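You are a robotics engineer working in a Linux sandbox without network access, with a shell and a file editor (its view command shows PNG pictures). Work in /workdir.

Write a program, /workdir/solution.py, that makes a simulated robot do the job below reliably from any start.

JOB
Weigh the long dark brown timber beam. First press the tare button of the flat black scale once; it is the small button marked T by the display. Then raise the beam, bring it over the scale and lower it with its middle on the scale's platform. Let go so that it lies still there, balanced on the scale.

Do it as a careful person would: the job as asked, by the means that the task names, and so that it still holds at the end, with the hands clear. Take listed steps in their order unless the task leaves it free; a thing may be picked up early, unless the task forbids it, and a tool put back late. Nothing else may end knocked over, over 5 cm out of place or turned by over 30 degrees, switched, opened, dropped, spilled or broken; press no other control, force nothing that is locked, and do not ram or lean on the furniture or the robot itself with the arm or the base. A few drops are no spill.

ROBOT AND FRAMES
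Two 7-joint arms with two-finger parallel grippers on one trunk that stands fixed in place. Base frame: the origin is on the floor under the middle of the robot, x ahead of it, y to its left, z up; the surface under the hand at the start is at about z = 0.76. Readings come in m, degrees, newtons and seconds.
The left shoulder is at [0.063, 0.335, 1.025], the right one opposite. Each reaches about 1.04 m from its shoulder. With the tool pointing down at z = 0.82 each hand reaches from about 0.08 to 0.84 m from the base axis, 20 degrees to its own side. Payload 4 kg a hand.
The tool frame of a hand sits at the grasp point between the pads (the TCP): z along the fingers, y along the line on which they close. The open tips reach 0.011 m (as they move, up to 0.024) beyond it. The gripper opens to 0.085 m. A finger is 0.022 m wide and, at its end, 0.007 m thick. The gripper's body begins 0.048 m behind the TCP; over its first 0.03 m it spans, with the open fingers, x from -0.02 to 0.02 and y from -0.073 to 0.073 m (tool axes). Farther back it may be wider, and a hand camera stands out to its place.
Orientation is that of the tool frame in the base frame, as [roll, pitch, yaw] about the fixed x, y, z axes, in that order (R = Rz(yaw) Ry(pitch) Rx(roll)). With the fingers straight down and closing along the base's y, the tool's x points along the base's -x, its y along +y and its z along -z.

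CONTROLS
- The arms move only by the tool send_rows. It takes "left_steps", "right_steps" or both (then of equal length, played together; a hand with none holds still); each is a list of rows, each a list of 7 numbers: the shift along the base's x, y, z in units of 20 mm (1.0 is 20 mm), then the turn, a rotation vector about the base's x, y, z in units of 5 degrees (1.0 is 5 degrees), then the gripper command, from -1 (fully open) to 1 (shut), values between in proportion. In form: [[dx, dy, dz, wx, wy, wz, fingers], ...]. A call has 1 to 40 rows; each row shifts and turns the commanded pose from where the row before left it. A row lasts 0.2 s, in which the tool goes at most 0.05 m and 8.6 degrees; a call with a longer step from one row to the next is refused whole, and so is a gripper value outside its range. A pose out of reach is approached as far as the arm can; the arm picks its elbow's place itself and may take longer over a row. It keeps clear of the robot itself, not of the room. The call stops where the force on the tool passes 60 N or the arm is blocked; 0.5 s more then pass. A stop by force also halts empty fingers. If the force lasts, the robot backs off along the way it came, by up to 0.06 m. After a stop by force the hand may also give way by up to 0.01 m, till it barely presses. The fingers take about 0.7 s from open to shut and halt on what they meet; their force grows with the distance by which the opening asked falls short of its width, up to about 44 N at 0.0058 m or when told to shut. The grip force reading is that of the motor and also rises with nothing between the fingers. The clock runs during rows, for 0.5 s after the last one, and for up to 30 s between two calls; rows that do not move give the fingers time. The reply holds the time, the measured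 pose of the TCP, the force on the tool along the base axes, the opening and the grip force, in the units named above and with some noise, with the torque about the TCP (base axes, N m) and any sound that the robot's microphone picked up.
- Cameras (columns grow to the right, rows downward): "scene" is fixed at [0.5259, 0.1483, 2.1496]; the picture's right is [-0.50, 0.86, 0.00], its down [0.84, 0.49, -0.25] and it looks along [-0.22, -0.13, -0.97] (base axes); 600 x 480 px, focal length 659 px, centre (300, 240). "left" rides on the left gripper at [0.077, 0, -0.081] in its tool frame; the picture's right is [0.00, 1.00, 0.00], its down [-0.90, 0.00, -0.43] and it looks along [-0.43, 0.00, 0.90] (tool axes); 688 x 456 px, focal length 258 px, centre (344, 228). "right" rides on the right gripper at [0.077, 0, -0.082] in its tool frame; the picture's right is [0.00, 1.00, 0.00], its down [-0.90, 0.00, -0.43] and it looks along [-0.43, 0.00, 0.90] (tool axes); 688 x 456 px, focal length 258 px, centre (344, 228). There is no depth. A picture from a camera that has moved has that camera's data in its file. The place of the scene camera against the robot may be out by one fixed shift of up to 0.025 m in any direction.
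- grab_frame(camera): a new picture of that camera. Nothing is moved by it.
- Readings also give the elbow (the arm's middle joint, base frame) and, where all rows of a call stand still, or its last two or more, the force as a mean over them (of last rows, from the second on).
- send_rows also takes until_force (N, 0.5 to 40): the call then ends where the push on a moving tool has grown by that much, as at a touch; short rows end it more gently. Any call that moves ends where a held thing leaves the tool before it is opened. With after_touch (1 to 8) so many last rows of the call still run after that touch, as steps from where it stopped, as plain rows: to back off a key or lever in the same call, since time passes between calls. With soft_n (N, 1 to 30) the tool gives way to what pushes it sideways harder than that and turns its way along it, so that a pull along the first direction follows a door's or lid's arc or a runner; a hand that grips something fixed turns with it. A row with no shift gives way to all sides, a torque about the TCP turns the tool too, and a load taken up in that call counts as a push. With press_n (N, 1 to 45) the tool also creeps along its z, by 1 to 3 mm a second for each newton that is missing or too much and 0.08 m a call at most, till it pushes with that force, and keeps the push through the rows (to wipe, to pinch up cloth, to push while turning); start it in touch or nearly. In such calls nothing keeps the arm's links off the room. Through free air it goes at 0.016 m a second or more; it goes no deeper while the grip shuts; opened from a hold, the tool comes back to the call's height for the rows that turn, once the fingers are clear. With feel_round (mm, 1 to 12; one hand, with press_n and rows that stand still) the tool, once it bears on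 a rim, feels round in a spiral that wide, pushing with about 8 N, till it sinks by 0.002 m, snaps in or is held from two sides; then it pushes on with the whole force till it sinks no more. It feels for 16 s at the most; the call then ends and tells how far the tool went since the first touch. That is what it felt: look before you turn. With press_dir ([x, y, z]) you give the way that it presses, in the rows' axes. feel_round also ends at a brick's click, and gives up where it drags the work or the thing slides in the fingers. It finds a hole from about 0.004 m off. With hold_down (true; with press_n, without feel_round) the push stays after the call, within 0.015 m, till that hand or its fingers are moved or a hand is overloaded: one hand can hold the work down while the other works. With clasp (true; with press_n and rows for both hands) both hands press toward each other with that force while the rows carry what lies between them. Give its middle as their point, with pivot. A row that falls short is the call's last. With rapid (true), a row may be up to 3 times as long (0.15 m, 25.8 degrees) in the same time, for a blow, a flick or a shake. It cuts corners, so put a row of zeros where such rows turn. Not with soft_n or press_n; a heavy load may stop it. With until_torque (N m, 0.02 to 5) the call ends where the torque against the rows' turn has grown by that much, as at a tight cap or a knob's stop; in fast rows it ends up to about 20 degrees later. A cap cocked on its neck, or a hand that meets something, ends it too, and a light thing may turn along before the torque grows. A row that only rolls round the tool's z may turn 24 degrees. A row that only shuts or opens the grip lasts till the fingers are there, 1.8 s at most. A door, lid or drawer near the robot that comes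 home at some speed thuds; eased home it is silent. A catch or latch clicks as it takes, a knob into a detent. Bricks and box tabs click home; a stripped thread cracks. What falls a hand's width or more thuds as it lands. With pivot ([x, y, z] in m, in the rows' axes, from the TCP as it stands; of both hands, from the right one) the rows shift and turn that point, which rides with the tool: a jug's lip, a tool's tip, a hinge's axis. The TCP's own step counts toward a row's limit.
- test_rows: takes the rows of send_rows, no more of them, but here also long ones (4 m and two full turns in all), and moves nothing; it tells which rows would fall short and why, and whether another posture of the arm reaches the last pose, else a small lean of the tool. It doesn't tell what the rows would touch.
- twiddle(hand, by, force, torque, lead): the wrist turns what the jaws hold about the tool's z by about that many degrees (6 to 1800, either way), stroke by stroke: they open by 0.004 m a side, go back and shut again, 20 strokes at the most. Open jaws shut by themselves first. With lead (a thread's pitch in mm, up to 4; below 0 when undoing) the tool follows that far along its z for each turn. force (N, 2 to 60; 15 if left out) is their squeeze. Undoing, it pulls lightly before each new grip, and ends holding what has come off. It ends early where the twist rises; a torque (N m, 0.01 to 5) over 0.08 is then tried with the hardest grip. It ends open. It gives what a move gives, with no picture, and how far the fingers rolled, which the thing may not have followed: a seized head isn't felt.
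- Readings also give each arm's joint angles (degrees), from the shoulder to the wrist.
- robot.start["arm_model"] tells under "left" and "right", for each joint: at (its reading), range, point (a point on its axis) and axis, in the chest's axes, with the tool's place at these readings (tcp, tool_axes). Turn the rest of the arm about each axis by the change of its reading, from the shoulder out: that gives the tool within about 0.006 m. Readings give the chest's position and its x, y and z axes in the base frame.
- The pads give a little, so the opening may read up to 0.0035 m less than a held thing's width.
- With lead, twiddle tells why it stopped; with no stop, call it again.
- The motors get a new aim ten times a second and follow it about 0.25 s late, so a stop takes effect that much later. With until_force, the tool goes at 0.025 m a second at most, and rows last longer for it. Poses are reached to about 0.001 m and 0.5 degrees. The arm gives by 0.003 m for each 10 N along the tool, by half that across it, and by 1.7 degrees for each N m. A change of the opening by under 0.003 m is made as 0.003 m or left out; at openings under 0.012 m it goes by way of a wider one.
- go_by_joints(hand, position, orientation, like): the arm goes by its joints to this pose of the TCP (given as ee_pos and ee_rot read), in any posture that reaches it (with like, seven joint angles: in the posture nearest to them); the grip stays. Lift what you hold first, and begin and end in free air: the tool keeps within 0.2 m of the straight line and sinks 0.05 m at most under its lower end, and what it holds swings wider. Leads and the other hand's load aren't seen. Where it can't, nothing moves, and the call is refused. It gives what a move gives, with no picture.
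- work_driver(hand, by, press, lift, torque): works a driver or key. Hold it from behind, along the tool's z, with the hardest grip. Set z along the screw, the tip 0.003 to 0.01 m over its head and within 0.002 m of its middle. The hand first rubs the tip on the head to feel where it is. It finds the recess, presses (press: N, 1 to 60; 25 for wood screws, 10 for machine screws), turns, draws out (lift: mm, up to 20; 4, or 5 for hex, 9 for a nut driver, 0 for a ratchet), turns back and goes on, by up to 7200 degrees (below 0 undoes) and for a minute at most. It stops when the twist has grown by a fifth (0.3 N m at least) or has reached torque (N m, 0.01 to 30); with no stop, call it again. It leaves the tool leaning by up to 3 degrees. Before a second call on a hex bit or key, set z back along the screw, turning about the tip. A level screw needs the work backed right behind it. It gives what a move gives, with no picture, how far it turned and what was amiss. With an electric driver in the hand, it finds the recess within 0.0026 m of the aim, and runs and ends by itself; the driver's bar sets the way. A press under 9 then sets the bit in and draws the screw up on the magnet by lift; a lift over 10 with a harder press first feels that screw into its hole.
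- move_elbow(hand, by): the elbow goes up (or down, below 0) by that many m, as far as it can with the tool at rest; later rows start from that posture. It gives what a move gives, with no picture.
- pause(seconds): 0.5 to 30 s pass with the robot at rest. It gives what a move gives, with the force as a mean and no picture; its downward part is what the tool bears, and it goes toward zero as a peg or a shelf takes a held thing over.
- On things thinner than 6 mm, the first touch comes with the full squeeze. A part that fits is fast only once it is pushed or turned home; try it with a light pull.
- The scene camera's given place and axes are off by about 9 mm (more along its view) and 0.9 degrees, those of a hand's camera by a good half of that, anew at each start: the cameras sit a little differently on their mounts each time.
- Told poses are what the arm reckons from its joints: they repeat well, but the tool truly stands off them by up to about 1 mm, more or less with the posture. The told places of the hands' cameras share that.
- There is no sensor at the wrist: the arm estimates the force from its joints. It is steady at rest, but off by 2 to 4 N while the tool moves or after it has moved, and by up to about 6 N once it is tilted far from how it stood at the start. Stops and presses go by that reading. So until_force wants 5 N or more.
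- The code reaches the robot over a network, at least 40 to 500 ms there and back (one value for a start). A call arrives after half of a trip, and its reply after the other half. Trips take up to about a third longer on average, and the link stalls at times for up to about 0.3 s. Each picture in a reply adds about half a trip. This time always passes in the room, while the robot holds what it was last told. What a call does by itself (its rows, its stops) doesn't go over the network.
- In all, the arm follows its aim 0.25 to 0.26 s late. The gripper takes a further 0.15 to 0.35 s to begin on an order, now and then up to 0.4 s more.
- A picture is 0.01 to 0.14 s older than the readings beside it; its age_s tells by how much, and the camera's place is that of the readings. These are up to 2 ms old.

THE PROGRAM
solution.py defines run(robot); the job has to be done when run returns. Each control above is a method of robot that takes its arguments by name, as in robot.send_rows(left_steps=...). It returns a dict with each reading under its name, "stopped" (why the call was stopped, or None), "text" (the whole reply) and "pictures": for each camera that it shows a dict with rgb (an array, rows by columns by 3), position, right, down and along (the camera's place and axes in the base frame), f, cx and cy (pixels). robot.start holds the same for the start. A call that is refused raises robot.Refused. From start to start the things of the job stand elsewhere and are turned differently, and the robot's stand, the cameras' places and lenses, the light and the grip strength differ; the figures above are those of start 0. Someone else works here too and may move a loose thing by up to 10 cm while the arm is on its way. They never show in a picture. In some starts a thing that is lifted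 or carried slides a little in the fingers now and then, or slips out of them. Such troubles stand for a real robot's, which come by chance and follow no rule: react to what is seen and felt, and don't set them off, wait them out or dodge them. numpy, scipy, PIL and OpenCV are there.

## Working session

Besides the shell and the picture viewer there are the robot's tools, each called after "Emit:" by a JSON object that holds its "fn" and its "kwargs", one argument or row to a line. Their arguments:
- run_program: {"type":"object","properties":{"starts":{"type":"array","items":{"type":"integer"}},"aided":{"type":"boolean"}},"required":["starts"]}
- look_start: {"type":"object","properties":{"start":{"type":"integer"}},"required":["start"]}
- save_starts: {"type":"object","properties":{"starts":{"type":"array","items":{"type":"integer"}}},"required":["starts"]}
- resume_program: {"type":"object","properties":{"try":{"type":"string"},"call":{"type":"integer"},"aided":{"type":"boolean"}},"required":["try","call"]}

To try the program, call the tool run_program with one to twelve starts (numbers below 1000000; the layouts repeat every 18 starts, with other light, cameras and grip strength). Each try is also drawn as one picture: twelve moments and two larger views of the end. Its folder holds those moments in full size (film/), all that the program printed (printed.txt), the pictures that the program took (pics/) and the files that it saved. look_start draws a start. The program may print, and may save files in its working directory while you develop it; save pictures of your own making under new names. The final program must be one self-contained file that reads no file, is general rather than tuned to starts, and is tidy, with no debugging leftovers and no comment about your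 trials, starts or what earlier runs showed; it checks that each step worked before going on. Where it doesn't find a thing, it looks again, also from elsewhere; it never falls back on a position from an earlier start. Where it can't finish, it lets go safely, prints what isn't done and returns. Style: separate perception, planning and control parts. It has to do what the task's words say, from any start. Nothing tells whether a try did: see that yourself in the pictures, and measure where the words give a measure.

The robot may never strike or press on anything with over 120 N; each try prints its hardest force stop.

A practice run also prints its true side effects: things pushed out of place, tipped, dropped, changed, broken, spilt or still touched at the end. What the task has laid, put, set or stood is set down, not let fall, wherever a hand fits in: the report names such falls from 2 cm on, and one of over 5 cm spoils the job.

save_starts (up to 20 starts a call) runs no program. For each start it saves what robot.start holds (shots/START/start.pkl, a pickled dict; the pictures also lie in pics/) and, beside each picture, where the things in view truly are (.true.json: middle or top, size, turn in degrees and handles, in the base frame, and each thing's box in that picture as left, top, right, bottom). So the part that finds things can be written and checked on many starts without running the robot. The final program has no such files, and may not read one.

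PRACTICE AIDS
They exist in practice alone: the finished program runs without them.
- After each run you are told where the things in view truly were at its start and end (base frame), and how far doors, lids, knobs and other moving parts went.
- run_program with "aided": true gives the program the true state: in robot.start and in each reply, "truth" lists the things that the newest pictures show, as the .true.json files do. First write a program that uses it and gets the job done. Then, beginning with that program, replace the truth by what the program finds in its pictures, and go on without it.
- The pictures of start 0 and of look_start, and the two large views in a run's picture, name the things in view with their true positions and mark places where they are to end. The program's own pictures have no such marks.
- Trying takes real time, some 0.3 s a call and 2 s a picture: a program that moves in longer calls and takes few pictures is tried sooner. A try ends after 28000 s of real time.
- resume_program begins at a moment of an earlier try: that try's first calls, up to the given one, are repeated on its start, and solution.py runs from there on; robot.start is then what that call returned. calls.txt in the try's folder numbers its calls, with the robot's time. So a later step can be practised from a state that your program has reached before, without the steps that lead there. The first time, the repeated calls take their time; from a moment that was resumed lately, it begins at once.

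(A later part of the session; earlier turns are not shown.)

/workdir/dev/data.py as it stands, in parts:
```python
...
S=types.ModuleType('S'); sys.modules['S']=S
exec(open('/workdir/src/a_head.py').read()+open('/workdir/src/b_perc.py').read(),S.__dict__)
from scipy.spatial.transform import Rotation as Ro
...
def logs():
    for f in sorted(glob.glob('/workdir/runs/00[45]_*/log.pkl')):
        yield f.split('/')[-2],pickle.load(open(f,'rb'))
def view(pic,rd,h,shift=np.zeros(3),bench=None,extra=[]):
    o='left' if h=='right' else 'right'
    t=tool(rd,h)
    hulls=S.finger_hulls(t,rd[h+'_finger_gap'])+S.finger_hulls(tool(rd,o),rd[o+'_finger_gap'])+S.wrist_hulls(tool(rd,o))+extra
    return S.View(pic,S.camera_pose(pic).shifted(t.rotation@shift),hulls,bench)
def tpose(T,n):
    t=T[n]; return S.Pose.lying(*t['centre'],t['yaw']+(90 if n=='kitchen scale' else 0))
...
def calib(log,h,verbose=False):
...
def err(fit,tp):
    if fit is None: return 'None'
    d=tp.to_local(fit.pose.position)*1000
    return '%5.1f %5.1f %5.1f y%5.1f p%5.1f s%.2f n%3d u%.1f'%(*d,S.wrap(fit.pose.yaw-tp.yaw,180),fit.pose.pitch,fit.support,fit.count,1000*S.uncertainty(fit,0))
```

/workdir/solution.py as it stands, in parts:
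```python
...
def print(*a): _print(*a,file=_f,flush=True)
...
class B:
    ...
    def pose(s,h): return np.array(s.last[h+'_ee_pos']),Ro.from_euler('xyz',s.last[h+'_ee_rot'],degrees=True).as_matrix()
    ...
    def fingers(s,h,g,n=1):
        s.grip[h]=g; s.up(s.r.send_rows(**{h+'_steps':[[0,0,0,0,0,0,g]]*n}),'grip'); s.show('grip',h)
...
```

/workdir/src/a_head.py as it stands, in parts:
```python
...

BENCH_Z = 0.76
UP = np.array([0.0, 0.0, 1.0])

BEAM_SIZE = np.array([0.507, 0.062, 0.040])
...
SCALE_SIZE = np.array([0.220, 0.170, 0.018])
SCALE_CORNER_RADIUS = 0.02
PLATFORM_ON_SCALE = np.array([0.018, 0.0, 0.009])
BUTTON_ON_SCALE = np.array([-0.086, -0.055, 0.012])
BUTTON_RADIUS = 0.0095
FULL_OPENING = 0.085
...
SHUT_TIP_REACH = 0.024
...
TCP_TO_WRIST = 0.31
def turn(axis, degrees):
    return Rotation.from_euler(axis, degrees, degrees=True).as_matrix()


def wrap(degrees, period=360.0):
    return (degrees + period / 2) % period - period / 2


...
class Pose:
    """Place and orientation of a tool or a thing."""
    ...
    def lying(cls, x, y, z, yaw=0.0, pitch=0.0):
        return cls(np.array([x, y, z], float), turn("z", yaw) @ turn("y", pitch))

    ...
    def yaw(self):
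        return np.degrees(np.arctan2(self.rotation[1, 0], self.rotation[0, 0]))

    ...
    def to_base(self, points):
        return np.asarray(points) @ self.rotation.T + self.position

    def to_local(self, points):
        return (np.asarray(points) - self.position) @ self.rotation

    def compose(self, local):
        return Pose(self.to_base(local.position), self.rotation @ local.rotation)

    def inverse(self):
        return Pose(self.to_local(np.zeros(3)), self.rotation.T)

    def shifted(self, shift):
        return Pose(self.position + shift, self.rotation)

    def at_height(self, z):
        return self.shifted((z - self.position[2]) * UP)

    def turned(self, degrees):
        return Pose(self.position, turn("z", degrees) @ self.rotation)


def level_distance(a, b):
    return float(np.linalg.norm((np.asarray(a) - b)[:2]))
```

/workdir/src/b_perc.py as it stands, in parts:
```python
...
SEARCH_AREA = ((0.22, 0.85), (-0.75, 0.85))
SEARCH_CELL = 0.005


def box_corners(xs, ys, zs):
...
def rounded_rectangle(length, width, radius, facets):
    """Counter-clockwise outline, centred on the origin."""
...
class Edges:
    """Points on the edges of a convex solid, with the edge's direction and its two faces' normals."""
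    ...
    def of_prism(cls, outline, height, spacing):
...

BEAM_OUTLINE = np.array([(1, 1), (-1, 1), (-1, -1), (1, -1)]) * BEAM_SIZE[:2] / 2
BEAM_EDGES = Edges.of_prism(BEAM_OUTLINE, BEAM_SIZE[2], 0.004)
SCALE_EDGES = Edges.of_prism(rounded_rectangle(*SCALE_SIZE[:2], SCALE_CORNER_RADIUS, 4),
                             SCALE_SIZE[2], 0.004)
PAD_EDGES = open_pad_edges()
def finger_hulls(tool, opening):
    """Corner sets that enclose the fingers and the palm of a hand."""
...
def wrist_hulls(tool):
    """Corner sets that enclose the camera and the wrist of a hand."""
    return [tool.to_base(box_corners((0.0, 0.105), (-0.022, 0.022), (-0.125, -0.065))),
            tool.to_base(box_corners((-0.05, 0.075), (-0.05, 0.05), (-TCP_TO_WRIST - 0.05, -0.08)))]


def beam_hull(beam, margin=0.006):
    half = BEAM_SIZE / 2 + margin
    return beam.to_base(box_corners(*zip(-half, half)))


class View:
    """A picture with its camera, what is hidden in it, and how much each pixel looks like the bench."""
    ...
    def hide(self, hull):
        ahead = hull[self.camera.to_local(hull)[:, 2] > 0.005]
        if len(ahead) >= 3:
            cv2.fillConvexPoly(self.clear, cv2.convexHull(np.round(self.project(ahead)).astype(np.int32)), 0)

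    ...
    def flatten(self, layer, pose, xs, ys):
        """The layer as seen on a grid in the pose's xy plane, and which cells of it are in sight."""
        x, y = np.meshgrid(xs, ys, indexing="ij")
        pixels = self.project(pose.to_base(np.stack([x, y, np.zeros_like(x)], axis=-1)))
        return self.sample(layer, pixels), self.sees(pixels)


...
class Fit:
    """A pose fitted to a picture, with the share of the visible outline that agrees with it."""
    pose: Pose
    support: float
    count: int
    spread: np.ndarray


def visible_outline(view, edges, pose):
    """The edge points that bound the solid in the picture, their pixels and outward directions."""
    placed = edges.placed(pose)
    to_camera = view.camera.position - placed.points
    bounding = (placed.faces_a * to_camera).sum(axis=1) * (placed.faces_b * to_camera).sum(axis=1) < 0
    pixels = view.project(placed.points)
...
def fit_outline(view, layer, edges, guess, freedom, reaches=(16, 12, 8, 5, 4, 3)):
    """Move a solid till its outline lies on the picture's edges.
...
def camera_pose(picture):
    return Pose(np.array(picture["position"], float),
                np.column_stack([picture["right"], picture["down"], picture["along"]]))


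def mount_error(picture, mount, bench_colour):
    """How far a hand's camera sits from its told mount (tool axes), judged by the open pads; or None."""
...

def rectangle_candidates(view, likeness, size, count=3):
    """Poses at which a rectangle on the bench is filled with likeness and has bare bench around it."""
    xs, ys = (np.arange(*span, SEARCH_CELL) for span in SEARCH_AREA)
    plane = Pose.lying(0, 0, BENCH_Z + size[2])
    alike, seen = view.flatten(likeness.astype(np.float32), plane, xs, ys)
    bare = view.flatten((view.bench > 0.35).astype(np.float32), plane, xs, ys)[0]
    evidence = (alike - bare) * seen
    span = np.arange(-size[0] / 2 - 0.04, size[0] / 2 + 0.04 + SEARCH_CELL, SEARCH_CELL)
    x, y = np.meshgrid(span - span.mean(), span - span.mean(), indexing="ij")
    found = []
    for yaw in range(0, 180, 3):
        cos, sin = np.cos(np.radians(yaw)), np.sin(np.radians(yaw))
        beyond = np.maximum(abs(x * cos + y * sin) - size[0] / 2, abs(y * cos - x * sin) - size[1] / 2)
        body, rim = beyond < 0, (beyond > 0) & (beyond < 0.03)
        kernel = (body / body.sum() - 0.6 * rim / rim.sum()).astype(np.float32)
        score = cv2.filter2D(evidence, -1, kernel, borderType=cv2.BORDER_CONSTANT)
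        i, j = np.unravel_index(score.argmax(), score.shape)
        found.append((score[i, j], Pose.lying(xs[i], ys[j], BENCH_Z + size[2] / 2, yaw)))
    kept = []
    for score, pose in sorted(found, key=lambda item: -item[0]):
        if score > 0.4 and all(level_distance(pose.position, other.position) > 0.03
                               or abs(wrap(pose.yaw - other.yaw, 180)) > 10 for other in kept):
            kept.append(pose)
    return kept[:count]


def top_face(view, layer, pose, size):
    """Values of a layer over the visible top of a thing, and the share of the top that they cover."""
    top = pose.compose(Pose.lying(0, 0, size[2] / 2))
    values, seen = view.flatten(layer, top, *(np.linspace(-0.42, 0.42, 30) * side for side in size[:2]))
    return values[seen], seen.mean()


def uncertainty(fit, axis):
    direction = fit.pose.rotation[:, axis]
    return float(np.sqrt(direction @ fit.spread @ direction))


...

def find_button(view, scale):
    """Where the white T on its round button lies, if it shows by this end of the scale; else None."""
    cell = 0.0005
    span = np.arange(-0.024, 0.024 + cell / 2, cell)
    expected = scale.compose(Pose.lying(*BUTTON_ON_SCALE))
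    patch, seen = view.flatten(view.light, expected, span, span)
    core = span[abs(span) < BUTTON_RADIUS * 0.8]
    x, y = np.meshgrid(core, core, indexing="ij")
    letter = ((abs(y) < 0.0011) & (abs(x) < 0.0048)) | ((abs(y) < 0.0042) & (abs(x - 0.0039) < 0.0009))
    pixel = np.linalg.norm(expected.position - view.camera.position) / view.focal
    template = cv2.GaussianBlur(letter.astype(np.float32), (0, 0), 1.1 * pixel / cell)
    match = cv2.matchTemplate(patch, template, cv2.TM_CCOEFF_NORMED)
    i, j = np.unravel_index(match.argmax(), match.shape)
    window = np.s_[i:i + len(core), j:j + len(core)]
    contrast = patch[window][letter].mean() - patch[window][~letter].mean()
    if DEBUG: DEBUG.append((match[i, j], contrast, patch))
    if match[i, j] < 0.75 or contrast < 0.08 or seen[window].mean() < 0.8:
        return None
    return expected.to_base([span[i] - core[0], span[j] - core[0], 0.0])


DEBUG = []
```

```bash
cd /workdir && python3 - <<'E'
s=open('src/b_perc.py').read()
a=s.index('def top_face('); b=s.index('def find_button(')
s=s[:a]+'''def stretches_of_top(view, layer, pose, size, count):
    """Values of a layer on each visible one of so many stretches along the top of a thing."""
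    top = pose.compose(Pose.lying(0, 0, size[2] / 2))
    values, seen = view.flatten(layer, top, np.linspace(-0.47, 0.47, 8 * count) * size[0],
                                np.linspace(-0.42, 0.42, 14) * size[1])
    return [part[shown] for part, shown in zip(np.split(values, count), np.split(seen, count))
            if shown.mean() > 0.3]


def track_beam(view, guess, whole=True):
    """The beam near a guess, or None. Unless whole, its place along its length may stay as guessed."""
    layer = view.bench - 3 * np.clip(view.redness, 0, 0.15)
    fit = fit_outline(view, layer, BEAM_EDGES, guess, (0.02, 0.02, 0.01, 5.0, 2.0))
    if fit is None or fit.support < 0.5 or fit.count < 25 or fit.doubt(1) > 0.004:
        return None
    if whole and fit.doubt(0) > 0.008:
        return None
    stretches = stretches_of_top(view, view.redness, fit.pose, BEAM_SIZE, 8)
    return fit if stretches and all(np.percentile(part, 75) > 0.03 for part in stretches) else None


def track_scale(view, guess):
    """The scale near a guess, or None."""
    fit = fit_outline(view, view.bench, SCALE_EDGES, guess, (0.02, 0.02, 0.003, 5.0, 0.1))
    if fit is None or fit.support < 0.5 or fit.count < 40 or max(fit.doubt(0), fit.doubt(1)) > 0.005:
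        return None
    stretches = stretches_of_top(view, view.bench, fit.pose, SCALE_SIZE, 3)
    return fit if stretches and all(np.median(part) < 0.5 for part in stretches) else None


def best_fit(fits):
    return max((fit for fit in fits if fit), key=lambda fit: fit.count * fit.support, default=None)


def find_beam(view):
    brown = np.clip((view.redness - 0.015) / 0.05, 0, 1) * (view.redness < 0.3) * (view.light < 0.85)
    return best_fit(track_beam(view, guess) for guess in rectangle_candidates(view, brown, BEAM_SIZE))


def find_scale(view):
    """The scale's body; which of its ends bears the display is left open."""
    black = (view.bench < 0.4) * np.clip(1.6 - 1.5 * view.light, 0.3, 1) * (view.redness < 0.04)
    return best_fit(track_scale(view, guess) for guess in rectangle_candidates(view, black, SCALE_SIZE))


'''+s[b:]
s=s.replace('''    spread: np.ndarray

''','''    spread: np.ndarray

    def doubt(self, axis):
        """Standard deviation of the place along one of the thing's own axes."""
        direction = self.pose.rotation[:, axis]
        return float(np.sqrt(direction @ self.spread @ direction))

''',1)
s=s.replace("(view.bench > 0.35).astype","(view.bench > 0.5).astype")
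s=s.replace("BEAM_OUTLINE = np.array([(1, 1), (-1, 1), (-1, -1), (1, -1)]) * BEAM_SIZE[:2] / 2\nBEAM_EDGES = Edges.of_prism(BEAM_OUTLINE, BEAM_SIZE[2], 0.004)\nSCALE_EDGES = Edges.of_prism(rounded_rectangle(*SCALE_SIZE[:2], SCALE_CORNER_RADIUS, 4),\n                             SCALE_SIZE[2], 0.004)",
"BEAM_CORE, SCALE_CORE = BEAM_SIZE - EDGE_ROUNDING, SCALE_SIZE - EDGE_ROUNDING\nBEAM_EDGES = Edges.of_prism(BEAM_CORE[:2] / 2 * np.array([(1, 1), (-1, 1), (-1, -1), (1, -1)]), BEAM_CORE[2], 0.004)\nSCALE_EDGES = Edges.of_prism(rounded_rectangle(*SCALE_CORE[:2], SCALE_CORNER_RADIUS, 4), SCALE_CORE[2], 0.004)")
s=s.replace("SEARCH_CELL = 0.005\n","SEARCH_CELL = 0.005\nEDGE_ROUNDING = float(__import__('os').environ.get('ER',0.001))\n")
open('src/b_perc.py','w').write(s)
s=open('dev/data.py').read().replace("S.uncertainty(fit,0)","fit.doubt(0)")
open('dev/data.py','w').write(s)
E
cat > dev/t_all.py <<'E'
from data import *
import sys,collections
np.set_printoptions(precision=1,suppress=True,linewidth=200)
res=collections.defaultdict(list)
rng=np.random.default_rng(0)
for name,log in logs():
    C={h:calib(log,h) for h in('left','right')}
    for tag,rd,pics,T in log[1:]:
        for h in('left','right'):
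            if h not in pics: continue
            tb=tpose(T,'timber batten'); ts=tpose(T,'kitchen scale')
            for what in('beam','scale'):
                v=view(pics[h],rd,h,*C[h],extra=[S.beam_hull(tb)] if what=='scale' and tag!='survey' else [])
                tp=tb if what=='beam' else ts
                for mode in (('find','track') if tag in('survey','view','end') else ('track',)):
                    if mode=='find': f=S.find_beam(v) if what=='beam' else S.find_scale(v)
                    else:
                        g=tp.shifted(rng.normal(0,0.003,3)*[1,1,.3]).turned(rng.normal(0,.7))
                        f=S.track_beam(v,g,whole=h=='right' or tag in('view','end','survey')) if what=='beam' else S.track_scale(v,g)
                    res[what,h,tag,mode].append(None if f is None else [*(tp.to_local(f.pose.position)*1000),S.wrap(f.pose.yaw-tp.yaw,180),f.pose.pitch,f.support])
for k in sorted(res):
    ok=np.array([r for r in res[k] if r is not None])
    if len(ok): print('%-28s %2d/%2d'%(' '.join(k),len(ok),len(res[k])),'z%5.1f'%ok[:,2].mean(),'max',np.abs(ok[:,:5]).max(0),'sup %.2f'%ok[:,5].min())
E
cd dev && ER=0.001 python3 t_all.py
```

```text
beam left carry0 track       10/10 z -2.3 max [3.1 1.8 3.2 1.1 0.8] sup 1.00
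beam left carry1 track       10/10 z -1.8 max [5.3 1.5 2.8 1.4 0.9] sup 1.00
beam left carry2 track       10/10 z -1.3 max [5.5 2.1 2.3 0.9 0.5] sup 0.93
beam left end find           12/12 z -3.1 max [4.5 4.4 7.  1.  0.4] sup 0.82
beam left end track          12/12 z -0.7 max [5.  4.4 5.4 1.  0.4] sup 0.83
beam left hover track        12/12 z -2.0 max [4.9 1.2 3.4 1.1 0.4] sup 1.00
beam left lift track         12/12 z -2.0 max [4.2 1.7 3.  1.1 0.6] sup 0.96
beam left survey find        12/12 z -3.2 max [5.8 4.  7.2 1.1 1.3] sup 0.94
beam left survey track       12/12 z -3.2 max [5.6 4.  7.2 1.1 1.4] sup 0.94
beam left view find          12/12 z -0.5 max [5.2 3.8 4.  1.1 0.4] sup 0.92
beam left view track         12/12 z -0.5 max [5.2 3.8 3.9 1.1 0.4] sup 0.92
beam right carry0 track      10/10 z -3.1 max [7.7 8.4 8.  0.8 0.6] sup 0.93
beam right carry1 track       8/10 z -4.8 max [5.1 2.9 6.8 0.9 0.5] sup 0.61
beam right carry2 track      10/10 z -2.0 max [1.7 7.6 4.8 0.7 0.8] sup 0.76
beam right end find          11/12 z -5.1 max [4.3 6.1 8.4 0.7 1.3] sup 0.75
beam right end track         12/12 z -4.0 max [7.3 5.7 8.9 0.6 1. ] sup 0.75
beam right hover track       10/24 z -5.8 max [15.   9.7  9.8  1.1  1.5] sup 0.99
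beam right lift track         8/12 z -3.6 max [12.8  7.6  7.4  0.4  1.3] sup 0.93
beam right survey find        8/12 z -5.2 max [ 6.4  7.2 11.7  0.8  0.9] sup 0.99
beam right survey track      10/12 z -5.0 max [ 8.9  8.6 12.2  2.1  0.4] sup 0.84
beam right view find         10/12 z -5.2 max [15.7 10.1  9.   1.2  1.5] sup 0.91
beam right view track        10/12 z -6.3 max [16.1 10.5 10.2  1.3  1.5] sup 0.86
scale left carry1 track      10/10 z -1.1 max [2.9 3.4 2.4 1.  0. ] sup 0.77
scale left carry2 track      10/10 z -1.2 max [1.1 2.1 2.1 0.8 0. ] sup 1.00
scale left end find          11/12 z -1.8 max [4.2 3.  3.3 0.8 0. ] sup 0.93
scale left end track         11/12 z -1.8 max [4.2 3.  3.5 0.7 0. ] sup 0.93
scale left survey find       12/12 z -1.7 max [ 6.9 10.4  5.8  1.   0. ] sup 0.54
scale left survey track      12/12 z -1.7 max [7.  9.8 6.2 0.8 0. ] sup 0.51
scale left view find          5/12 z -1.1 max [7.5 3.9 2.2 1.  0. ] sup 0.95
scale left view track         6/12 z -0.8 max [8.2 4.4 2.1 0.8 0. ] sup 0.94
scale right carry0 track     10/10 z  0.2 max [4.4 4.5 1.6 0.8 0. ] sup 0.78
scale right carry1 track     10/10 z  0.1 max [4.4 3.3 0.7 0.6 0. ] sup 0.81
scale right carry2 track     10/10 z -0.2 max [4.5 3.8 1.3 0.9 0. ] sup 0.80
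scale right end find         12/12 z  0.0 max [4.6 5.8 1.3 1.6 0. ] sup 0.81
scale right end track        12/12 z -0.0 max [4.5 5.8 1.5 0.6 0. ] sup 0.79
scale right hover track      24/24 z -0.2 max [5.1 6.3 2.6 0.7 0. ] sup 0.70
scale right lift track       12/12 z  0.9 max [4.4 5.8 2.  0.6 0. ] sup 0.84
scale right near track       12/12 z -0.1 max [3.1 3.5 4.  0.5 0. ] sup 0.71
scale right survey find      12/12 z -1.2 max [4.7 2.7 3.2 0.5 0. ] sup 0.95
scale right survey track     12/12 z -1.3 max [4.7 2.7 3.2 0.4 0. ] sup 0.95
scale right view find        12/12 z  0.9 max [4.4 5.8 1.8 0.6 0. ] sup 0.84
scale right view track       12/12 z  1.0 max [4.4 6.1 2.  0.6 0. ] sup 0.78
```

```bash
cd /workdir && cat > dev/t_btn.py <<'E'
from data import *
S.DEBUG.append(0); ims=[]
for name,log in logs():
    C=calib(log,'right'); out=[]; row=[]
    for tag,rd,pics,T in log[1:6]:
        if 'right' not in pics: continue
        v=view(pics['right'],rd,'right',*C); ts=tpose(T,'kitchen scale'); f=S.track_scale(v,ts)
        tb=np.array(T['kitchen scale tare button']['handles'][0])
        for flip in(0,180):
            b=S.find_button(v,f.pose.turned(flip)); m,c,p=S.DEBUG[-1]
            out.append('%.2f/%.2f %s'%(m,c,'-' if b is None else (b-tb)*1000))
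            if flip==0: row.append(np.clip(p*200,0,255).astype(np.uint8))
    print(name[4:],' | '.join(out)); ims.append(np.vstack(row))
cv2.imwrite('g.png',np.hstack(ims))
E
cd dev && python3 t_btn.py
```

```text
start0 0.90/0.50 [-1.5 -2.6  0.1] | 0.74/0.03 - | 0.89/0.47 [ 0.3 -0.5 -1.7] | 0.52/0.02 - | 0.92/0.45 [ 0.  -0.5 -0.5] | 0.39/0.02 -
start1 0.94/0.51 [ 1.1  2.9 -0.9] | 0.72/0.01 - | 0.93/0.54 [ 1.4  2.5 -0.1] | 0.36/0.06 - | 0.95/0.51 [0.8 2.3 0.1] | 0.43/0.01 -
start2 0.56/0.34 - | 0.74/0.03 - | 0.88/0.51 [0.8 1.5 0.3] | 0.56/0.02 - | 0.91/0.53 [-0.9  1.3  2.8] | 0.76/0.08 -
start3 0.91/0.41 [ 3.3  3.1 -1.1] | 0.64/0.01 - | 0.93/0.49 [ 2.9  1.6 -1. ] | 0.43/0.02 - | 0.94/0.49 [ 2.   1.6 -0.3] | 0.55/0.00 -
start4 0.92/0.51 [-1.6  0.  -2.2] | 0.70/0.02 - | 0.92/0.48 [ 0.4  0.6 -2. ] | 0.53/0.03 - | 0.93/0.47 [-1.4  0.2  2. ] | 0.74/0.08 -
start5 0.87/0.55 [-3.9  1.5 -1. ] | 0.69/0.01 - | 0.92/0.49 [-1.   0.8 -2.6] | 0.37/0.06 - | 0.92/0.49 [-1.   0.8 -0.8] | 0.49/0.01 -
start10 0.86/0.42 [ 0.2  0.6 -1.6] | 0.44/0.02 - | 0.91/0.52 [ 0.6  0.6 -1.2] | 0.36/0.03 - | 0.94/0.52 [ 0.4  0.6 -0.9] | 0.55/0.00 -
start13 0.92/0.49 [ 0.8  0.  -1.5] | 0.63/0.01 - | 0.93/0.52 [ 0.8  0.1 -1.4] | 0.62/0.03 - | 0.94/0.50 [ 1.1  0.3 -1. ] | 0.68/0.07 -
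start14 0.96/0.39 [-0.7 -0.8 -3.1] | 0.66/0.00 - | 0.94/0.46 [ 0.6  0.1 -2.6] | 0.48/0.02 - | 0.95/0.51 [ 1.1  0.7 -1.5] | 0.36/0.00 -
start16 0.92/0.49 [ 1.4  1.3 -1.9] | 0.16/0.00 - | 0.93/0.54 [ 2.1  0.9 -0.7] | 0.35/0.08 - | 0.95/0.58 [ 1.3  0.6 -0.7] | 0.48/0.01 -
start7 0.51/0.34 - | 0.71/0.02 - | 0.92/0.58 [ 0.5  1.  -0.7] | 0.59/0.04 - | 0.94/0.60 [0.2 0.7 0.1] | 0.43/0.01 -
start8 0.95/0.55 [ 1.5  0.7 -1.4] | 0.18/0.01 - | 0.92/0.66 [ 1.4  0.6 -0.5] | 0.33/0.07 - | 0.93/0.61 [ 1.   0.5 -0.5] | 0.38/0.00 -
```

View /workdir/dev/g.png

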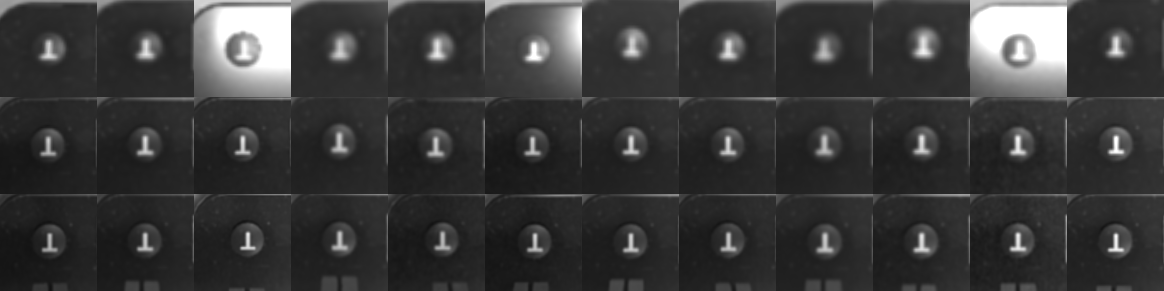

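```bash
cd /workdir && python3 - <<'E'
import pickle,glob,numpy as np
L=np.array([pickle.load(open(f,'rb'))['left_joint angles'] for f in glob.glob('shots/*/start.pkl')])
R=np.array([pickle.load(open(f,'rb'))['right_joint angles'] for f in glob.glob('shots/*/start.pkl')])
print(L.min(0),L.max(0)); print(R.min(0),R.max(0)); print(sorted(R[:,6].round()))
s=open('src/b_perc.py').read()
s=s.replace("EDGE_ROUNDING = float(__import__('os').environ.get('ER',0.001))","EDGE_ROUNDING = 0.0014")
a=s.index('def find_button(')
s=s[:a]+'''def find_button(view, scale):
    """Where the white T on its round button lies, if it shows by this end of the scale; else None."""
    cell = 0.0005
    span = np.arange(-0.024, 0.024 + cell / 2, cell)
    expected = scale.compose(Pose.lying(*BUTTON_ON_SCALE))
    patch, seen = view.flatten(view.light, expected, span, span)
    core = span[abs(span) < 0.8 * BUTTON_RADIUS]
    x, y = np.meshgrid(core, core, indexing="ij")
    disc = np.hypot(x, y) < 0.8 * BUTTON_RADIUS
    letter = ((abs(y) < 0.0011) & (abs(x) < 0.0048)) | ((abs(y) < 0.0042) & (abs(x - 0.0039) < 0.0009))
    pixel = np.linalg.norm(expected.position - view.camera.position) / view.focal
    template = cv2.GaussianBlur(letter.astype(np.float32), (0, 0), 1.1 * pixel / cell)
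    match = cv2.matchTemplate(patch, template, cv2.TM_CCOEFF_NORMED, mask=disc.astype(np.float32))
    stroke = (letter / letter.sum() - (disc & ~letter) / (disc & ~letter).sum()).astype(np.float32)
    contrast = cv2.matchTemplate(patch, stroke, cv2.TM_CCORR)
    match = np.where(contrast > 0.18, np.nan_to_num(match), 0)
    i, j = np.unravel_index(match.argmax(), match.shape)
    if match[i, j] < 0.75 or seen[i:i + len(core), j:j + len(core)].mean() < 0.8:
        return None
    return expected.to_base([span[i] - core[0], span[j] - core[0], 0.0])


class Eyes:
    """Takes pictures with the hand cameras and calibrates each against its own fingers."""

    def __init__(self, robot, arms):
        self.robot, self.arms = robot, arms
        self.mounts = {hand: arms.pose(hand).inverse().compose(camera_pose(robot.start["pictures"][hand]))
                       for hand in HANDS}
        self.mount_errors = {hand: [] for hand in HANDS}
        self.bench_colours = {}

    def look(self, hand):
        picture = self.robot.grab_frame(camera=hand)["pictures"][hand]
        camera = camera_pose(picture)
        tool = camera.compose(self.mounts[hand].inverse())
        other = next(name for name in HANDS if name != hand)
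        hulls = (finger_hulls(tool, self.arms.opening(hand)) + wrist_hulls(self.arms.pose(other))
                 + finger_hulls(self.arms.pose(other), self.arms.opening(other)))
        if hand not in self.bench_colours:
            self.bench_colours[hand] = View(picture, camera, hulls).bench_colour
        errors = self.mount_errors[hand]
        if len(errors) < 3 and self.arms.opening(hand) > FULL_OPENING - 0.001:
            error = mount_error(picture, self.mounts[hand], self.bench_colours[hand])
            if error is not None:
                errors.append(error)
        if errors:
            camera = camera.shifted(tool.rotation @ np.median(errors, axis=0))
        return View(picture, camera, hulls, self.bench_colours[hand])


'''
s=s.replace('''def rectangle_candidates(view, likeness, size, count=3):
    """Poses at which a rectangle on the bench is filled with likeness and has bare bench around it."""''','''def rectangle_candidates(view, likeness, size, z, count=3):
    """Poses at height z where a thing's top is filled with likeness and has bare bench around it."""''')
s=s.replace("plane = Pose.lying(0, 0, BENCH_Z + size[2])","plane = Pose.lying(0, 0, z + size[2] / 2)")
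s=s.replace("Pose.lying(xs[i], ys[j], BENCH_Z + size[2] / 2, yaw)","Pose.lying(xs[i], ys[j], z, yaw)")
s=s.replace("def find_beam(view):","def find_beam(view, z=BENCH_Z + BEAM_SIZE[2] / 2):\n    \"\"\"The beam anywhere in the picture, with its middle at about height z; or None.\"\"\"")
s=s.replace("rectangle_candidates(view, brown, BEAM_SIZE)","rectangle_candidates(view, brown, BEAM_SIZE, z)")
s=s.replace('''    return best_fit(track_scale(view, guess) for guess in rectangle_candidates(view, black, SCALE_SIZE))''','''    guesses = rectangle_candidates(view, black, SCALE_SIZE, BENCH_Z + SCALE_SIZE[2] / 2)
    return best_fit(track_scale(view, guess) for guess in guesses)''')
s=s.replace('''"""The scale's body; which of its ends bears the display is left open."""''','''"""The scale anywhere in the picture, or None. Which of its ends bears the display is left open."""''')
open('src/b_perc.py','w').write(s)
s=open('src/a_head.py').read()
s=s.replace("BENCH_Z = 0.76\n","CARRIER, PRESSER = HANDS = (\"left\", \"right\")\n\nBENCH_Z = 0.76\n")
s=s.replace('''    def turned(self, degrees):
        return Pose(self.position, turn("z", degrees) @ self.rotation)
''','''    def turned(self, degrees):
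        return Pose(self.position, turn("z", degrees) @ self.rotation)

    def facing(self, yaw):
        """The same lying thing, with its x axis towards whichever of its ends is nearer to this yaw."""
        if abs(wrap(self.yaw - yaw)) <= 90:
            return self
        return Pose(self.position, self.rotation @ turn("z", 180))
''')
open('src/a_head.py','w').write(s)
E
cat > src/c_plan.py <<'E'
# ----------------------------------------------------------------------------------------------
# Planning
# ----------------------------------------------------------------------------------------------

FINGERS_DOWN = np.diag([-1.0, 1.0, -1.0])
CARRIER_SHOULDER = np.array([0.063, 0.335, 1.025])
EASY_WRIST_REACH = 0.66

BEAM_HEADING = 90.0         # the beam's x axis is taken towards its left end
GRIP_ABOVE_MIDDLE = 0.008   # keeps the finger tips off whatever the beam lies on
CARRY_CLEARANCE = 0.022     # between the beam and the platform: low, so that a slip is harmless
RUN_IN = 0.36               # this far from the platform's middle the beam's end is still short of the scale
LONGEST_LEG = 0.19
PLACE_TOLERANCE = 0.02

# Places from which the hands search the bench: (x, y, height above the bench).
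LOOKOUTS = {
    CARRIER: [(0.45, 0.27, 0.36), (0.40, 0.08, 0.36), (0.52, 0.42, 0.33), (0.34, 0.30, 0.38)],
    PRESSER: [(0.42, -0.25, 0.32), (0.46, -0.40, 0.34), (0.50, -0.12, 0.32), (0.36, -0.22, 0.36)],
}
# Places from which the button is looked for, from where it should be.
BUTTON_LOOKOUTS = [(0.0, 0.0, 0.12), (0.06, 0.03, 0.15), (0.02, -0.05, 0.18)]


def pointing_down(position):
    return Pose(np.asarray(position, float), FINGERS_DOWN)


def lookout(hand, number):
    return pointing_down(LOOKOUTS[hand][number] + BENCH_Z * UP)


def watch_pose(scale):
    """From beside the scale the free hand sees the platform and the beam coming in."""
    return Pose(scale.to_base(PLATFORM_ON_SCALE) + (-0.01, -0.24, 0.31), turn("x", 22) @ FINGERS_DOWN)


def weighing_pose(scale):
    """The beam across the scale with its middle on the platform's, clear of display and button."""
    middle = scale.to_base(PLATFORM_ON_SCALE) + UP * BEAM_SIZE[2] / 2
    return Pose.lying(*middle, scale.yaw + 90).facing(BEAM_HEADING)


def settled(beam, scale):
    """A seen beam brought to the height of what bears it: the bench, the scale, or one end on each."""
    along = np.linspace(-0.5, 0.5, 101) * BEAM_SIZE[0]
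    axis = scale.to_local(beam.to_base(np.outer(along, (1, 0, 0))))
    over_scale = along[np.all(abs(axis[:, :2]) < SCALE_SIZE[:2] / 2, axis=1)]
    bench = scale.position[2] - SCALE_SIZE[2] / 2
    rise = pitch = 0.0
    if over_scale.size:
        bearing = over_scale[abs(over_scale).argmin()]
        slope = SCALE_SIZE[2] / (BEAM_SIZE[0] / 2 + abs(bearing))
        rise, pitch = slope * BEAM_SIZE[0] / 2, -np.sign(bearing) * np.degrees(slope)
    return Pose.lying(*beam.position[:2], bench + rise + BEAM_SIZE[2] / 2, beam.yaw, pitch).facing(BEAM_HEADING)


def astride(beam, height, lean, along=0.0):
    """The tool over the beam, closing across it, with the wrist leaning towards the beam's left end."""
    return beam.compose(Pose(np.array([along, 0.0, height]), turn("y", lean) @ FINGERS_DOWN))


def lean_to_reach(goal):
    """The least lean of the hand at which the arm brings the beam to its goal with ease."""
    leans = range(12, 37, 2)
    for lean in leans:
        wrist = astride(goal, GRIP_ABOVE_MIDDLE + CARRY_CLEARANCE, lean).to_base((0, 0, -TCP_TO_WRIST))
        if np.linalg.norm(wrist - CARRIER_SHOULDER) < EASY_WRIST_REACH:
            return lean
    return leans[-1]


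def next_waypoint(beam, goal):
    """Where the carried beam goes next, or None once it hangs level over its goal.

    It is raised, turned parallel to its goal, and then led in lengthwise, past the button.
    """
    hover = goal.shifted(CARRY_CLEARANCE * UP)
    along, across, above = hover.to_local(beam.position)
    if above < -0.006 or abs(beam.pitch) > 1.5:
        return Pose.lying(*beam.position[:2], hover.position[2], beam.yaw)
    if abs(wrap(beam.yaw - hover.yaw)) > 4:
        return Pose(beam.at_height(hover.position[2]).position, hover.rotation)
    if along > RUN_IN + 0.03 or abs(across) > 0.015:
        return hover.compose(Pose.lying(min(along, RUN_IN), 0, 0))
    if np.hypot(along, across) > 0.005:
        legs = np.ceil(abs(along) / LONGEST_LEG)
        return hover.compose(Pose.lying(along * (1 - 1 / max(legs, 1)), 0, 0))
    return None


def agree(a, b, distance, degrees):
    return level_distance(a.position, b.position) < distance and abs(wrap(a.yaw - b.yaw, 180)) < degrees


def lies_on_platform(beam, scale):
    goal = weighing_pose(scale)
    return (agree(beam, goal, PLACE_TOLERANCE, 15) and abs(beam.pitch) < 3
            and abs(beam.position[2] - goal.position[2]) < 0.015)


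E
cat > src/d_ctrl.py <<'E'
# ----------------------------------------------------------------------------------------------
# Control
# ----------------------------------------------------------------------------------------------

OPEN, SHUT = -1.0, 1.0
SHIFT_UNIT, TURN_UNIT, MOST_ROWS = 0.02, 5.0, 40

# Most metres and degrees in one row.
BRISK, CAREFUL, CREEP = (0.035, 7.0), (0.016, 3.0), (0.003, 1.0)


class Arms:
    """Moves both hands and keeps their newest readings."""

    def __init__(self, robot):
        self.robot = robot
        self.reply = robot.start
        self.fingers = {hand: OPEN for hand in HANDS}

    def pose(self, hand):
        return Pose(np.array(self.reply[f"{hand}_ee_pos"], float),
                    Rotation.from_euler("xyz", self.reply[f"{hand}_ee_rot"], degrees=True).as_matrix())

    def opening(self, hand):
        return self.reply[f"{hand}_finger_gap"]

    def upward_force(self, hand):
        return self.reply[f"{hand}_wrist_force"][2]

    def heard_click(self):
        return any(line.startswith("heard") and "click" in line for line in self.reply["text"].splitlines())

    def lost_load(self):
        return "left the tool" in self.reply["text"]

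    def clasps_beam(self, hand):
        return self.fingers[hand] == SHUT and abs(self.opening(hand) - BEAM_SIZE[1]) < 0.006

    def _way_to(self, hand, goal):
        now = self.pose(hand)
        return (goal.position - now.position,
                Rotation.from_matrix(goal.rotation @ now.rotation.T).as_rotvec(degrees=True))

    def _row(self, hand, shift=np.zeros(3), rotation=np.zeros(3)):
        return np.r_[shift / SHIFT_UNIT, rotation / TURN_UNIT, self.fingers[hand]].tolist()

    def _send(self, rows, **options):
        self.reply = self.robot.send_rows(**{f"{hand}_steps": steps for hand, steps in rows.items()}, **options)
        return self.reply["stopped"] is None

    def is_at(self, hand, goal):
        shift, rotation = self._way_to(hand, goal)
        return np.linalg.norm(shift) < 0.008 and np.linalg.norm(rotation) < 3

    def move(self, goals, pace, **options):
        """Move the hands in straight lines to their goals; tell whether they got there unhindered."""
        ways = {hand: self._way_to(hand, goal) for hand, goal in goals.items()}
        count = int(np.ceil(max(max(np.linalg.norm(shift) / pace[0], np.linalg.norm(rotation) / pace[1], 1)
                                for shift, rotation in ways.values())))
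        for done in range(0, count, MOST_ROWS):
            rows = {hand: [self._row(hand, shift / count, rotation / count)] * min(MOST_ROWS, count - done)
                    for hand, (shift, rotation) in ways.items()}
            if not self._send(rows, **options):
                return False
        return all(self.is_at(hand, goal) for hand, goal in goals.items())

    def travel(self, goals):
        """Move empty hands through free air, in another posture of the arm where this one falls short."""
        if self.move(goals, BRISK):
            return True
        for hand, goal in goals.items():
            if not self.is_at(hand, goal) and not self.move({hand: goal}, BRISK):
                angles = Rotation.from_matrix(goal.rotation).as_euler("xyz", degrees=True)
                try:
                    self.reply = self.robot.go_by_joints(hand=hand, position=goal.position.tolist(),
                                                         orientation=angles.tolist())
                except self.robot.Refused:
                    return False
        return all(self.is_at(hand, goal) for hand, goal in goals.items())

    def rise(self, hand, height):
        self.move({hand: self.pose(hand).shifted(height * UP)}, CAREFUL)

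    def set_fingers(self, hand, command):
        self.fingers[hand] = command
        self._send({hand: [self._row(hand)]})

    def wait(self, seconds):
        self.reply = self.robot.pause(seconds=seconds)

    def step_down(self, hand):
        """Go down by a millimetre and rest, so that the force reads true."""
        self._send({hand: [self._row(hand, -0.001 * UP), self._row(hand), self._row(hand)]})

    def push_button(self, hand, button):
        """Push a button down a single time and stay on it. Returns (clicked, met something firm)."""
        self.move({hand: pointing_down(button + (SHUT_TIP_REACH + 0.005) * UP)}, CREEP, until_force=8)
        if self.heard_click():
            return True, False
        self.wait(0.5)
        free = self.upward_force(hand)
        clicked = False
        for _ in range(16):
            self.step_down(hand)
            clicked = clicked or self.heard_click()
            if self.upward_force(hand) - free > (5.0 if clicked else 9.0):
                return clicked, True
        return clicked, False

    def lower_until_borne(self, hand, lowest):
        """Lower the held beam till something takes its weight; tell whether that came about."""
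        self.wait(0.5)
        hanging = self.upward_force(hand)
        for _ in range(3):
            self.move({hand: self.pose(hand).at_height(lowest)}, CREEP, until_force=6)
            for _ in range(6):
                self.step_down(hand)
                if self.upward_force(hand) - hanging > 5.0:
                    return True
                if not self.clasps_beam(hand):
                    return False
        return False

    def let_go(self, hand):
        """Open and withdraw upwards. Empty fingers rise first, so as not to sweep what lies by them."""
        if self.clasps_beam(hand):
            self.set_fingers(hand, OPEN)
        self.rise(hand, 0.09)
        if self.fingers[hand] != OPEN:
            self.set_fingers(hand, OPEN)


E
cat > src/e_job.py <<'E'
# ----------------------------------------------------------------------------------------------
# The job
# ----------------------------------------------------------------------------------------------

TARE_ATTEMPTS, BEAM_ATTEMPTS, MOST_LEGS = 4, 8, 16


class Setback(Exception):
    """A step didn't work out; it is worth trying again."""


class Unfinished(Exception):
    """The job can't be finished."""


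class Weighing:
    def __init__(self, robot):
        self.arms = Arms(robot)
        self.eyes = Eyes(robot, self.arms)
        self.scale = None
        self.tared = False

    def go(self, hand, goal):
        if not self.arms.travel({hand: goal}):
            raise Setback(f"the {hand} hand didn't get where it was sent")

    # Taring

    def tare(self):
        self.arms.travel({hand: lookout(hand, 0) for hand in HANDS})
        for _ in range(TARE_ATTEMPTS):
            try:
                self.press_button(self.locate_button(self.locate_scale()))
            except Setback as setback:
                print(f"Taring: {setback}.")
                continue
            finally:
                self.arms.let_go(PRESSER) if self.arms.fingers[PRESSER] == SHUT else None
            return
        raise Unfinished("the tare button couldn't be pressed")

    def locate_scale(self):
        for number in range(len(LOOKOUTS[PRESSER])):
            self.arms.travel({PRESSER: lookout(PRESSER, number)})
            fit = find_scale(self.eyes.look(PRESSER)) or find_scale(self.eyes.look(CARRIER))
            if fit:
                return fit.pose
        raise Setback("the scale is nowhere in sight")

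    def locate_button(self, body):
        """Look closely for the T at both ends of the scale, the nearer first; that settles its heading."""
        for offset in BUTTON_LOOKOUTS:
            for heading in (0, 180):
                body = body.facing(heading)
                self.arms.travel({PRESSER: pointing_down(body.to_base(BUTTON_ON_SCALE) + offset)})
                view = self.eyes.look(PRESSER)
                fit = track_scale(view, body)
                if fit is None:
                    raise Setback("the scale isn't where it was seen")
                body = fit.pose
                button = find_button(view, body)
                if button is not None:
                    self.scale = body
                    return button
        raise Setback("no button marked T is in sight")

    def sight_button(self, button):
        """From just above, where the button is now."""
        self.go(PRESSER, pointing_down(button + 0.07 * UP))
        view = self.eyes.look(PRESSER)
        fit = track_scale(view, self.scale)
        button = find_button(view, fit.pose) if fit else None
        if button is None:
            raise Setback("the button isn't where it was seen")
        self.scale = fit.pose
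        return button

    def press_button(self, button):
        self.arms.set_fingers(PRESSER, SHUT)
        button = self.sight_button(button)
        self.go(PRESSER, pointing_down(button + 0.05 * UP))
        clicked, firm = self.arms.push_button(PRESSER, button)
        tips = self.arms.pose(PRESSER).position - SHUT_TIP_REACH * UP
        if not clicked:
            # A firm push on the button's very place counts even unheard: it must not be pressed twice.
            self.arms.rise(PRESSER, 0.03)
            if not firm or level_distance(self.sight_button(button), tips) > BUTTON_RADIUS / 2:
                raise Setback("the finger tips missed the button")
        if firm:
            self.scale = self.scale.at_height(tips[2] - SCALE_SIZE[2] / 2)
        self.tared = True

    # Weighing

    def weigh(self):
        self.arms.travel({PRESSER: watch_pose(self.scale)})
        for _ in range(BEAM_ATTEMPTS):
            try:
                self.set_down(self.carry(self.pick_up(self.locate_beam())))
                self.confirm()
                return
            except Setback as setback:
                print(f"Weighing: {setback}.")
                self.free_carrier()
        raise Unfinished("the beam couldn't be brought to rest on the platform")

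    def follow_scale(self, views, beam=None):
        """Bring the scale's place up to date from the first view that shows it; tell whether one did."""
        for view in views if beam else ():
            view.hide(beam_hull(beam))
        for search in (lambda view: track_scale(view, self.scale), find_scale):
            for view in views:
                fit = search(view)
                if fit:
                    seen = fit.pose.facing(self.scale.yaw)
                    self.scale = Pose.lying(*seen.position[:2], self.scale.position[2], seen.yaw)
                    return True
        return False

    def locate_beam(self):
        for number in range(len(LOOKOUTS[CARRIER])):
            self.arms.travel({CARRIER: lookout(CARRIER, number)})
            views = [self.eyes.look(hand) for hand in HANDS]
            fit = best_fit(find_beam(view) for view in views)
            if fit:
                self.follow_scale(views[::-1], fit.pose)
                return settled(fit.pose, self.scale)
        raise Setback("the beam is nowhere in sight")

    def pick_up(self, beam):
        """Close in on the beam's middle, looking on the way, and grip it. Returns its pose in the tool."""
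        self.arms.travel({CARRIER: astride(beam, 0.2, 25, along=-0.03)})
        view = self.eyes.look(CARRIER)
        fit = track_beam(view, beam) or find_beam(view, beam.position[2])
        if fit is None:
            raise Setback("the beam isn't where it was seen")
        beam = settled(fit.pose, self.scale)

        lean = lean_to_reach(weighing_pose(self.scale))
        self.go(CARRIER, astride(beam, 0.07, lean))
        fit = track_beam(self.eyes.look(CARRIER), beam, whole=False)
        if fit is None or not agree(fit.pose, beam, 0.008, 2.5):
            raise Setback("the beam isn't where it was seen")
        beam = settled(fit.pose, self.scale)

        self.arms.move({CARRIER: astride(beam, 0.05, lean)}, CAREFUL)
        if not self.arms.move({CARRIER: astride(beam, GRIP_ABOVE_MIDDLE, lean)}, CREEP, until_force=10):
            raise Setback("the fingers met something on their way down")
        self.arms.set_fingers(CARRIER, SHUT)
        if not self.arms.clasps_beam(CARRIER):
            raise Setback("the fingers didn't close on the beam")
        return self.arms.pose(CARRIER).inverse().compose(beam)

    def carry(self, hold):
        """Take the beam leg by leg over the platform. Returns its pose in the tool."""
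        first_hold = hold
        for _ in range(MOST_LEGS):
            waypoint = next_waypoint(self.arms.pose(CARRIER).compose(hold), weighing_pose(self.scale))
            if waypoint is None:
                return hold
            arrived = self.arms.move({CARRIER: waypoint.compose(hold.inverse())}, CAREFUL)
            if self.arms.lost_load() or not self.arms.clasps_beam(CARRIER):
                raise Setback("the beam slipped out of the fingers")
            if not arrived:
                raise Setback("the arm didn't get further with the beam")
            hold = self.check_carry(hold)
            slid = first_hold.inverse().compose(hold)
            if slid.position[2] < -0.014 or abs(slid.pitch) > 10:
                raise Setback("the beam has slid too far in the fingers")
        raise Setback("the beam didn't come to hang over the platform")

    def check_carry(self, hold):
        """See how the beam hangs now, and where the scale stands."""
        views = near, far = self.eyes.look(CARRIER), self.eyes.look(PRESSER)
        tool = self.arms.pose(CARRIER)
        fit = track_beam(near, tool.compose(hold), whole=False)
        if fit is None:
            raise Setback("the beam isn't seen between the fingers")
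        beam = fit.pose
        # Only the watching camera sees the beam's ends.
        fit = track_beam(far, beam) or find_beam(far, beam.position[2])
        if fit and fit.doubt(0) < 0.005:
            along, across, _ = beam.to_local(fit.pose.position)
            if abs(across) < 0.02:
                beam = beam.compose(Pose.lying(along, 0, 0))
        if not self.follow_scale(views, beam):
            raise Setback("the scale is out of sight")
        return tool.inverse().compose(beam)

    def set_down(self, hold):
        resting = weighing_pose(self.scale).compose(hold.inverse()).position[2]
        if not self.arms.lower_until_borne(CARRIER, resting - 0.005):
            raise Setback("the platform didn't take the beam's weight")
        self.arms.let_go(CARRIER)

    def confirm(self):
        """With the hand away, see that the beam lies still with its middle on the platform."""
        goal = weighing_pose(self.scale)
        self.arms.travel({CARRIER: astride(goal, 0.26, 25, along=0.05)})
        for hand in HANDS:
            view = self.eyes.look(hand)
            fit = track_beam(view, goal) or find_beam(view, goal.position[2])
            if fit and self.follow_scale([view], fit.pose) and lies_on_platform(fit.pose, self.scale):
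                self.arms.wait(1.0)
                later = track_beam(self.eyes.look(hand), fit.pose)
                if later and agree(later.pose, fit.pose, 0.005, 1.0):
                    return
        raise Setback("the beam isn't seen lying still on the platform's middle")

    def free_carrier(self):
        """Put down what the carrying hand holds, and withdraw it."""
        if self.arms.clasps_beam(CARRIER):
            bench = self.scale.position[2] - SCALE_SIZE[2] / 2
            self.arms.lower_until_borne(CARRIER, bench + BEAM_SIZE[2] / 2 + GRIP_ABOVE_MIDDLE - 0.003)
        if self.arms.pose(CARRIER).position[2] < BENCH_Z + 0.15:
            self.arms.let_go(CARRIER)


def run(robot):
    job = Weighing(robot)
    try:
        job.tare()
        job.weigh()
    except (Unfinished, robot.Refused) as trouble:
        job.free_carrier()
        left_undone = "weighing the beam" if job.tared else "taring the scale and weighing the beam"
        print(f"Not done: {left_undone} ({trouble}).")
    else:
        print("Done: the scale is tared and the beam lies on its platform.")
E
cat > dev/trace.py <<'E'


# ---- development trace
_run = run
def run(robot):
    import time
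    f = open("dbg.txt", "w")
    np.set_printoptions(precision=4, suppress=True, linewidth=200)
    def fmt(x):
        if isinstance(x, Fit): return "%s sup %.2f n %d d %.1f" % (fmt(x.pose), x.support, x.count, x.doubt(0) * 1000)
        if isinstance(x, Pose): return "%s y%.1f p%.1f" % (x.position, x.yaw, x.pitch)
        return str(x)
    depth = [0]
    def spy(name):
        fn = globals()[name]
        def w(*a, **k):
            depth[0] += 1; r = fn(*a, **k); depth[0] -= 1
            if depth[0] == 0: print("   ", name, fmt(r), file=f, flush=True)
            return r
        globals()[name] = w
    for n in "find_beam find_scale track_beam track_scale find_button mount_error next_waypoint lean_to_reach settled".split(): spy(n)
    class R:
        start = robot.start; Refused = robot.Refused
        def __getattr__(s, n):
            def w(**k):
                r = getattr(robot, n)(**k)
                if n == "grab_frame":
                    T = {t["name"]: t for t in r.get("truth") or []}
                    print("look", k["camera"], *[(T[m]["centre"], T[m]["yaw"], T[m]["tilt"]) for m in ("timber batten", "kitchen scale") if m in T], file=f, flush=True)
                else:
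                    hs = [h for h in HANDS if h + "_steps" in k or k.get("hand") == h] or ["left", "right"]
                    for h in hs:
                        print(n[:4], r["time_s"], h[0], r[h + "_ee_pos"], "Fz", r[h + "_wrist_force"][2], "gap", r[h + "_finger_gap"], np.round(r[h + "_joint angles"]).astype(int),
                              *[x[:110] for x in r["text"].split("\n") if not x.startswith(("left", "right", "chest", "time"))], file=f, flush=True)
                return r
            return w
    _run(R())
E
cat > dev/build.sh <<'E'
cd /workdir; cat src/a_head.py src/b_perc.py src/c_plan.py src/d_ctrl.py src/e_job.py > solution.py
for x in "$@"; do cat dev/$x.py >> solution.py; done
python3 -c "import solution"
E
sh dev/build.sh trace
cat > dev/t_btn.py <<'E'
from data import *
for name,log in logs():
    C=calib(log,'right'); out=[]
    for tag,rd,pics,T in log[1:6]:
        if 'right' not in pics: continue
        v=view(pics['right'],rd,'right',*C); ts=tpose(T,'kitchen scale'); f=S.track_scale(v,ts)
        tb=np.array(T['kitchen scale tare button']['handles'][0])
        for flip in(0,180):
            b=S.find_button(v,f.pose.turned(flip))
            out.append('%s'%('-' if b is None else (b-tb)*1000))
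    print(name[4:],' | '.join(out))
E
cd dev; python3 t_btn.py
```

```text
[-31.   19.2 -64.9  46.8  -0.8  69.4 129.4] [ 48.4  42.6   2.3  92.8  38.3  96.2 150.9]
[ -52.6  -40.2  -92.2   74.6  -28.4   69.8 -153.4] [121.6  46.8  78.2  96.   46.8  95.8 150.5]
[np.float64(-153.0), np.float64(-153.0), np.float64(-152.0), np.float64(-150.0), np.float64(-150.0), np.float64(-149.0), np.float64(-144.0), np.float64(-143.0), np.float64(-143.0), np.float64(-142.0), np.float64(-140.0), np.float64(134.0), np.float64(135.0), np.float64(136.0), np.float64(136.0), np.float64(137.0), np.float64(137.0), np.float64(138.0), np.float64(138.0), np.float64(139.0), np.float64(139.0), np.float64(140.0), np.float64(140.0), np.float64(140.0), np.float64(140.0), np.float64(140.0), np.float64(140.0), np.float64(141.0), np.float64(141.0), np.float64(141.0), np.float64(143.0), np.float64(144.0), np.float64(146.0), np.float64(148.0), np.float64(148.0), np.float64(149.0), np.float64(149.0), np.float64(150.0)]
start0 [-1.1 -2.6  0.9] | - | [-0.1 -0.6 -1.1] | - | [-0.3 -0.4 -0.2] | -
start1 [ 0.9  2.8 -0.1] | - | [1.  2.4 0.5] | - | [0.9 2.4 0.5] | -
start2 [0.3 1.7 1.3] | - | [0.4 1.4 0.9] | - | [-0.7  0.9  3.1] | -
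start3 [ 3.1  3.1 -0.3] | - | [ 2.6  1.5 -0.5] | - | [1.6 1.5 0.2] | -
start4 [-1.3  0.5 -1.4] | - | [ 0.2  0.6 -1.5] | - | [-1.3  0.2  2.4] | -
start5 [-4.   1.4 -0.2] | - | [-1.   0.8 -2.2] | - | [-0.8  0.6 -0.7] | -
start10 [-0.1  0.6 -1. ] | - | [ 0.7  0.5 -0.5] | - | [ 0.5  0.5 -0.3] | -
start13 [ 1.1 -0.  -0.7] | - | [ 0.4 -0.1 -0.8] | - | [ 1.2  0.4 -0.6] | -
start14 [-0.9 -0.7 -2.4] | - | [ 0.8 -0.  -2. ] | - | [ 1.2  0.6 -1. ] | -
start16 [ 1.6  1.2 -1.2] | - | [ 1.6  1.3 -0.1] | - | [ 0.9  1.1 -0.2] | -
start7 [-0.   2.2  1. ] | - | [ 0.5  0.9 -0.1] | - | [0.3 0.6 0.6] | -
start8 [ 1.2  0.6 -0.7] | - | [1.5 0.4 0.1] | - | [0.6 0.4 0.1] | -
```

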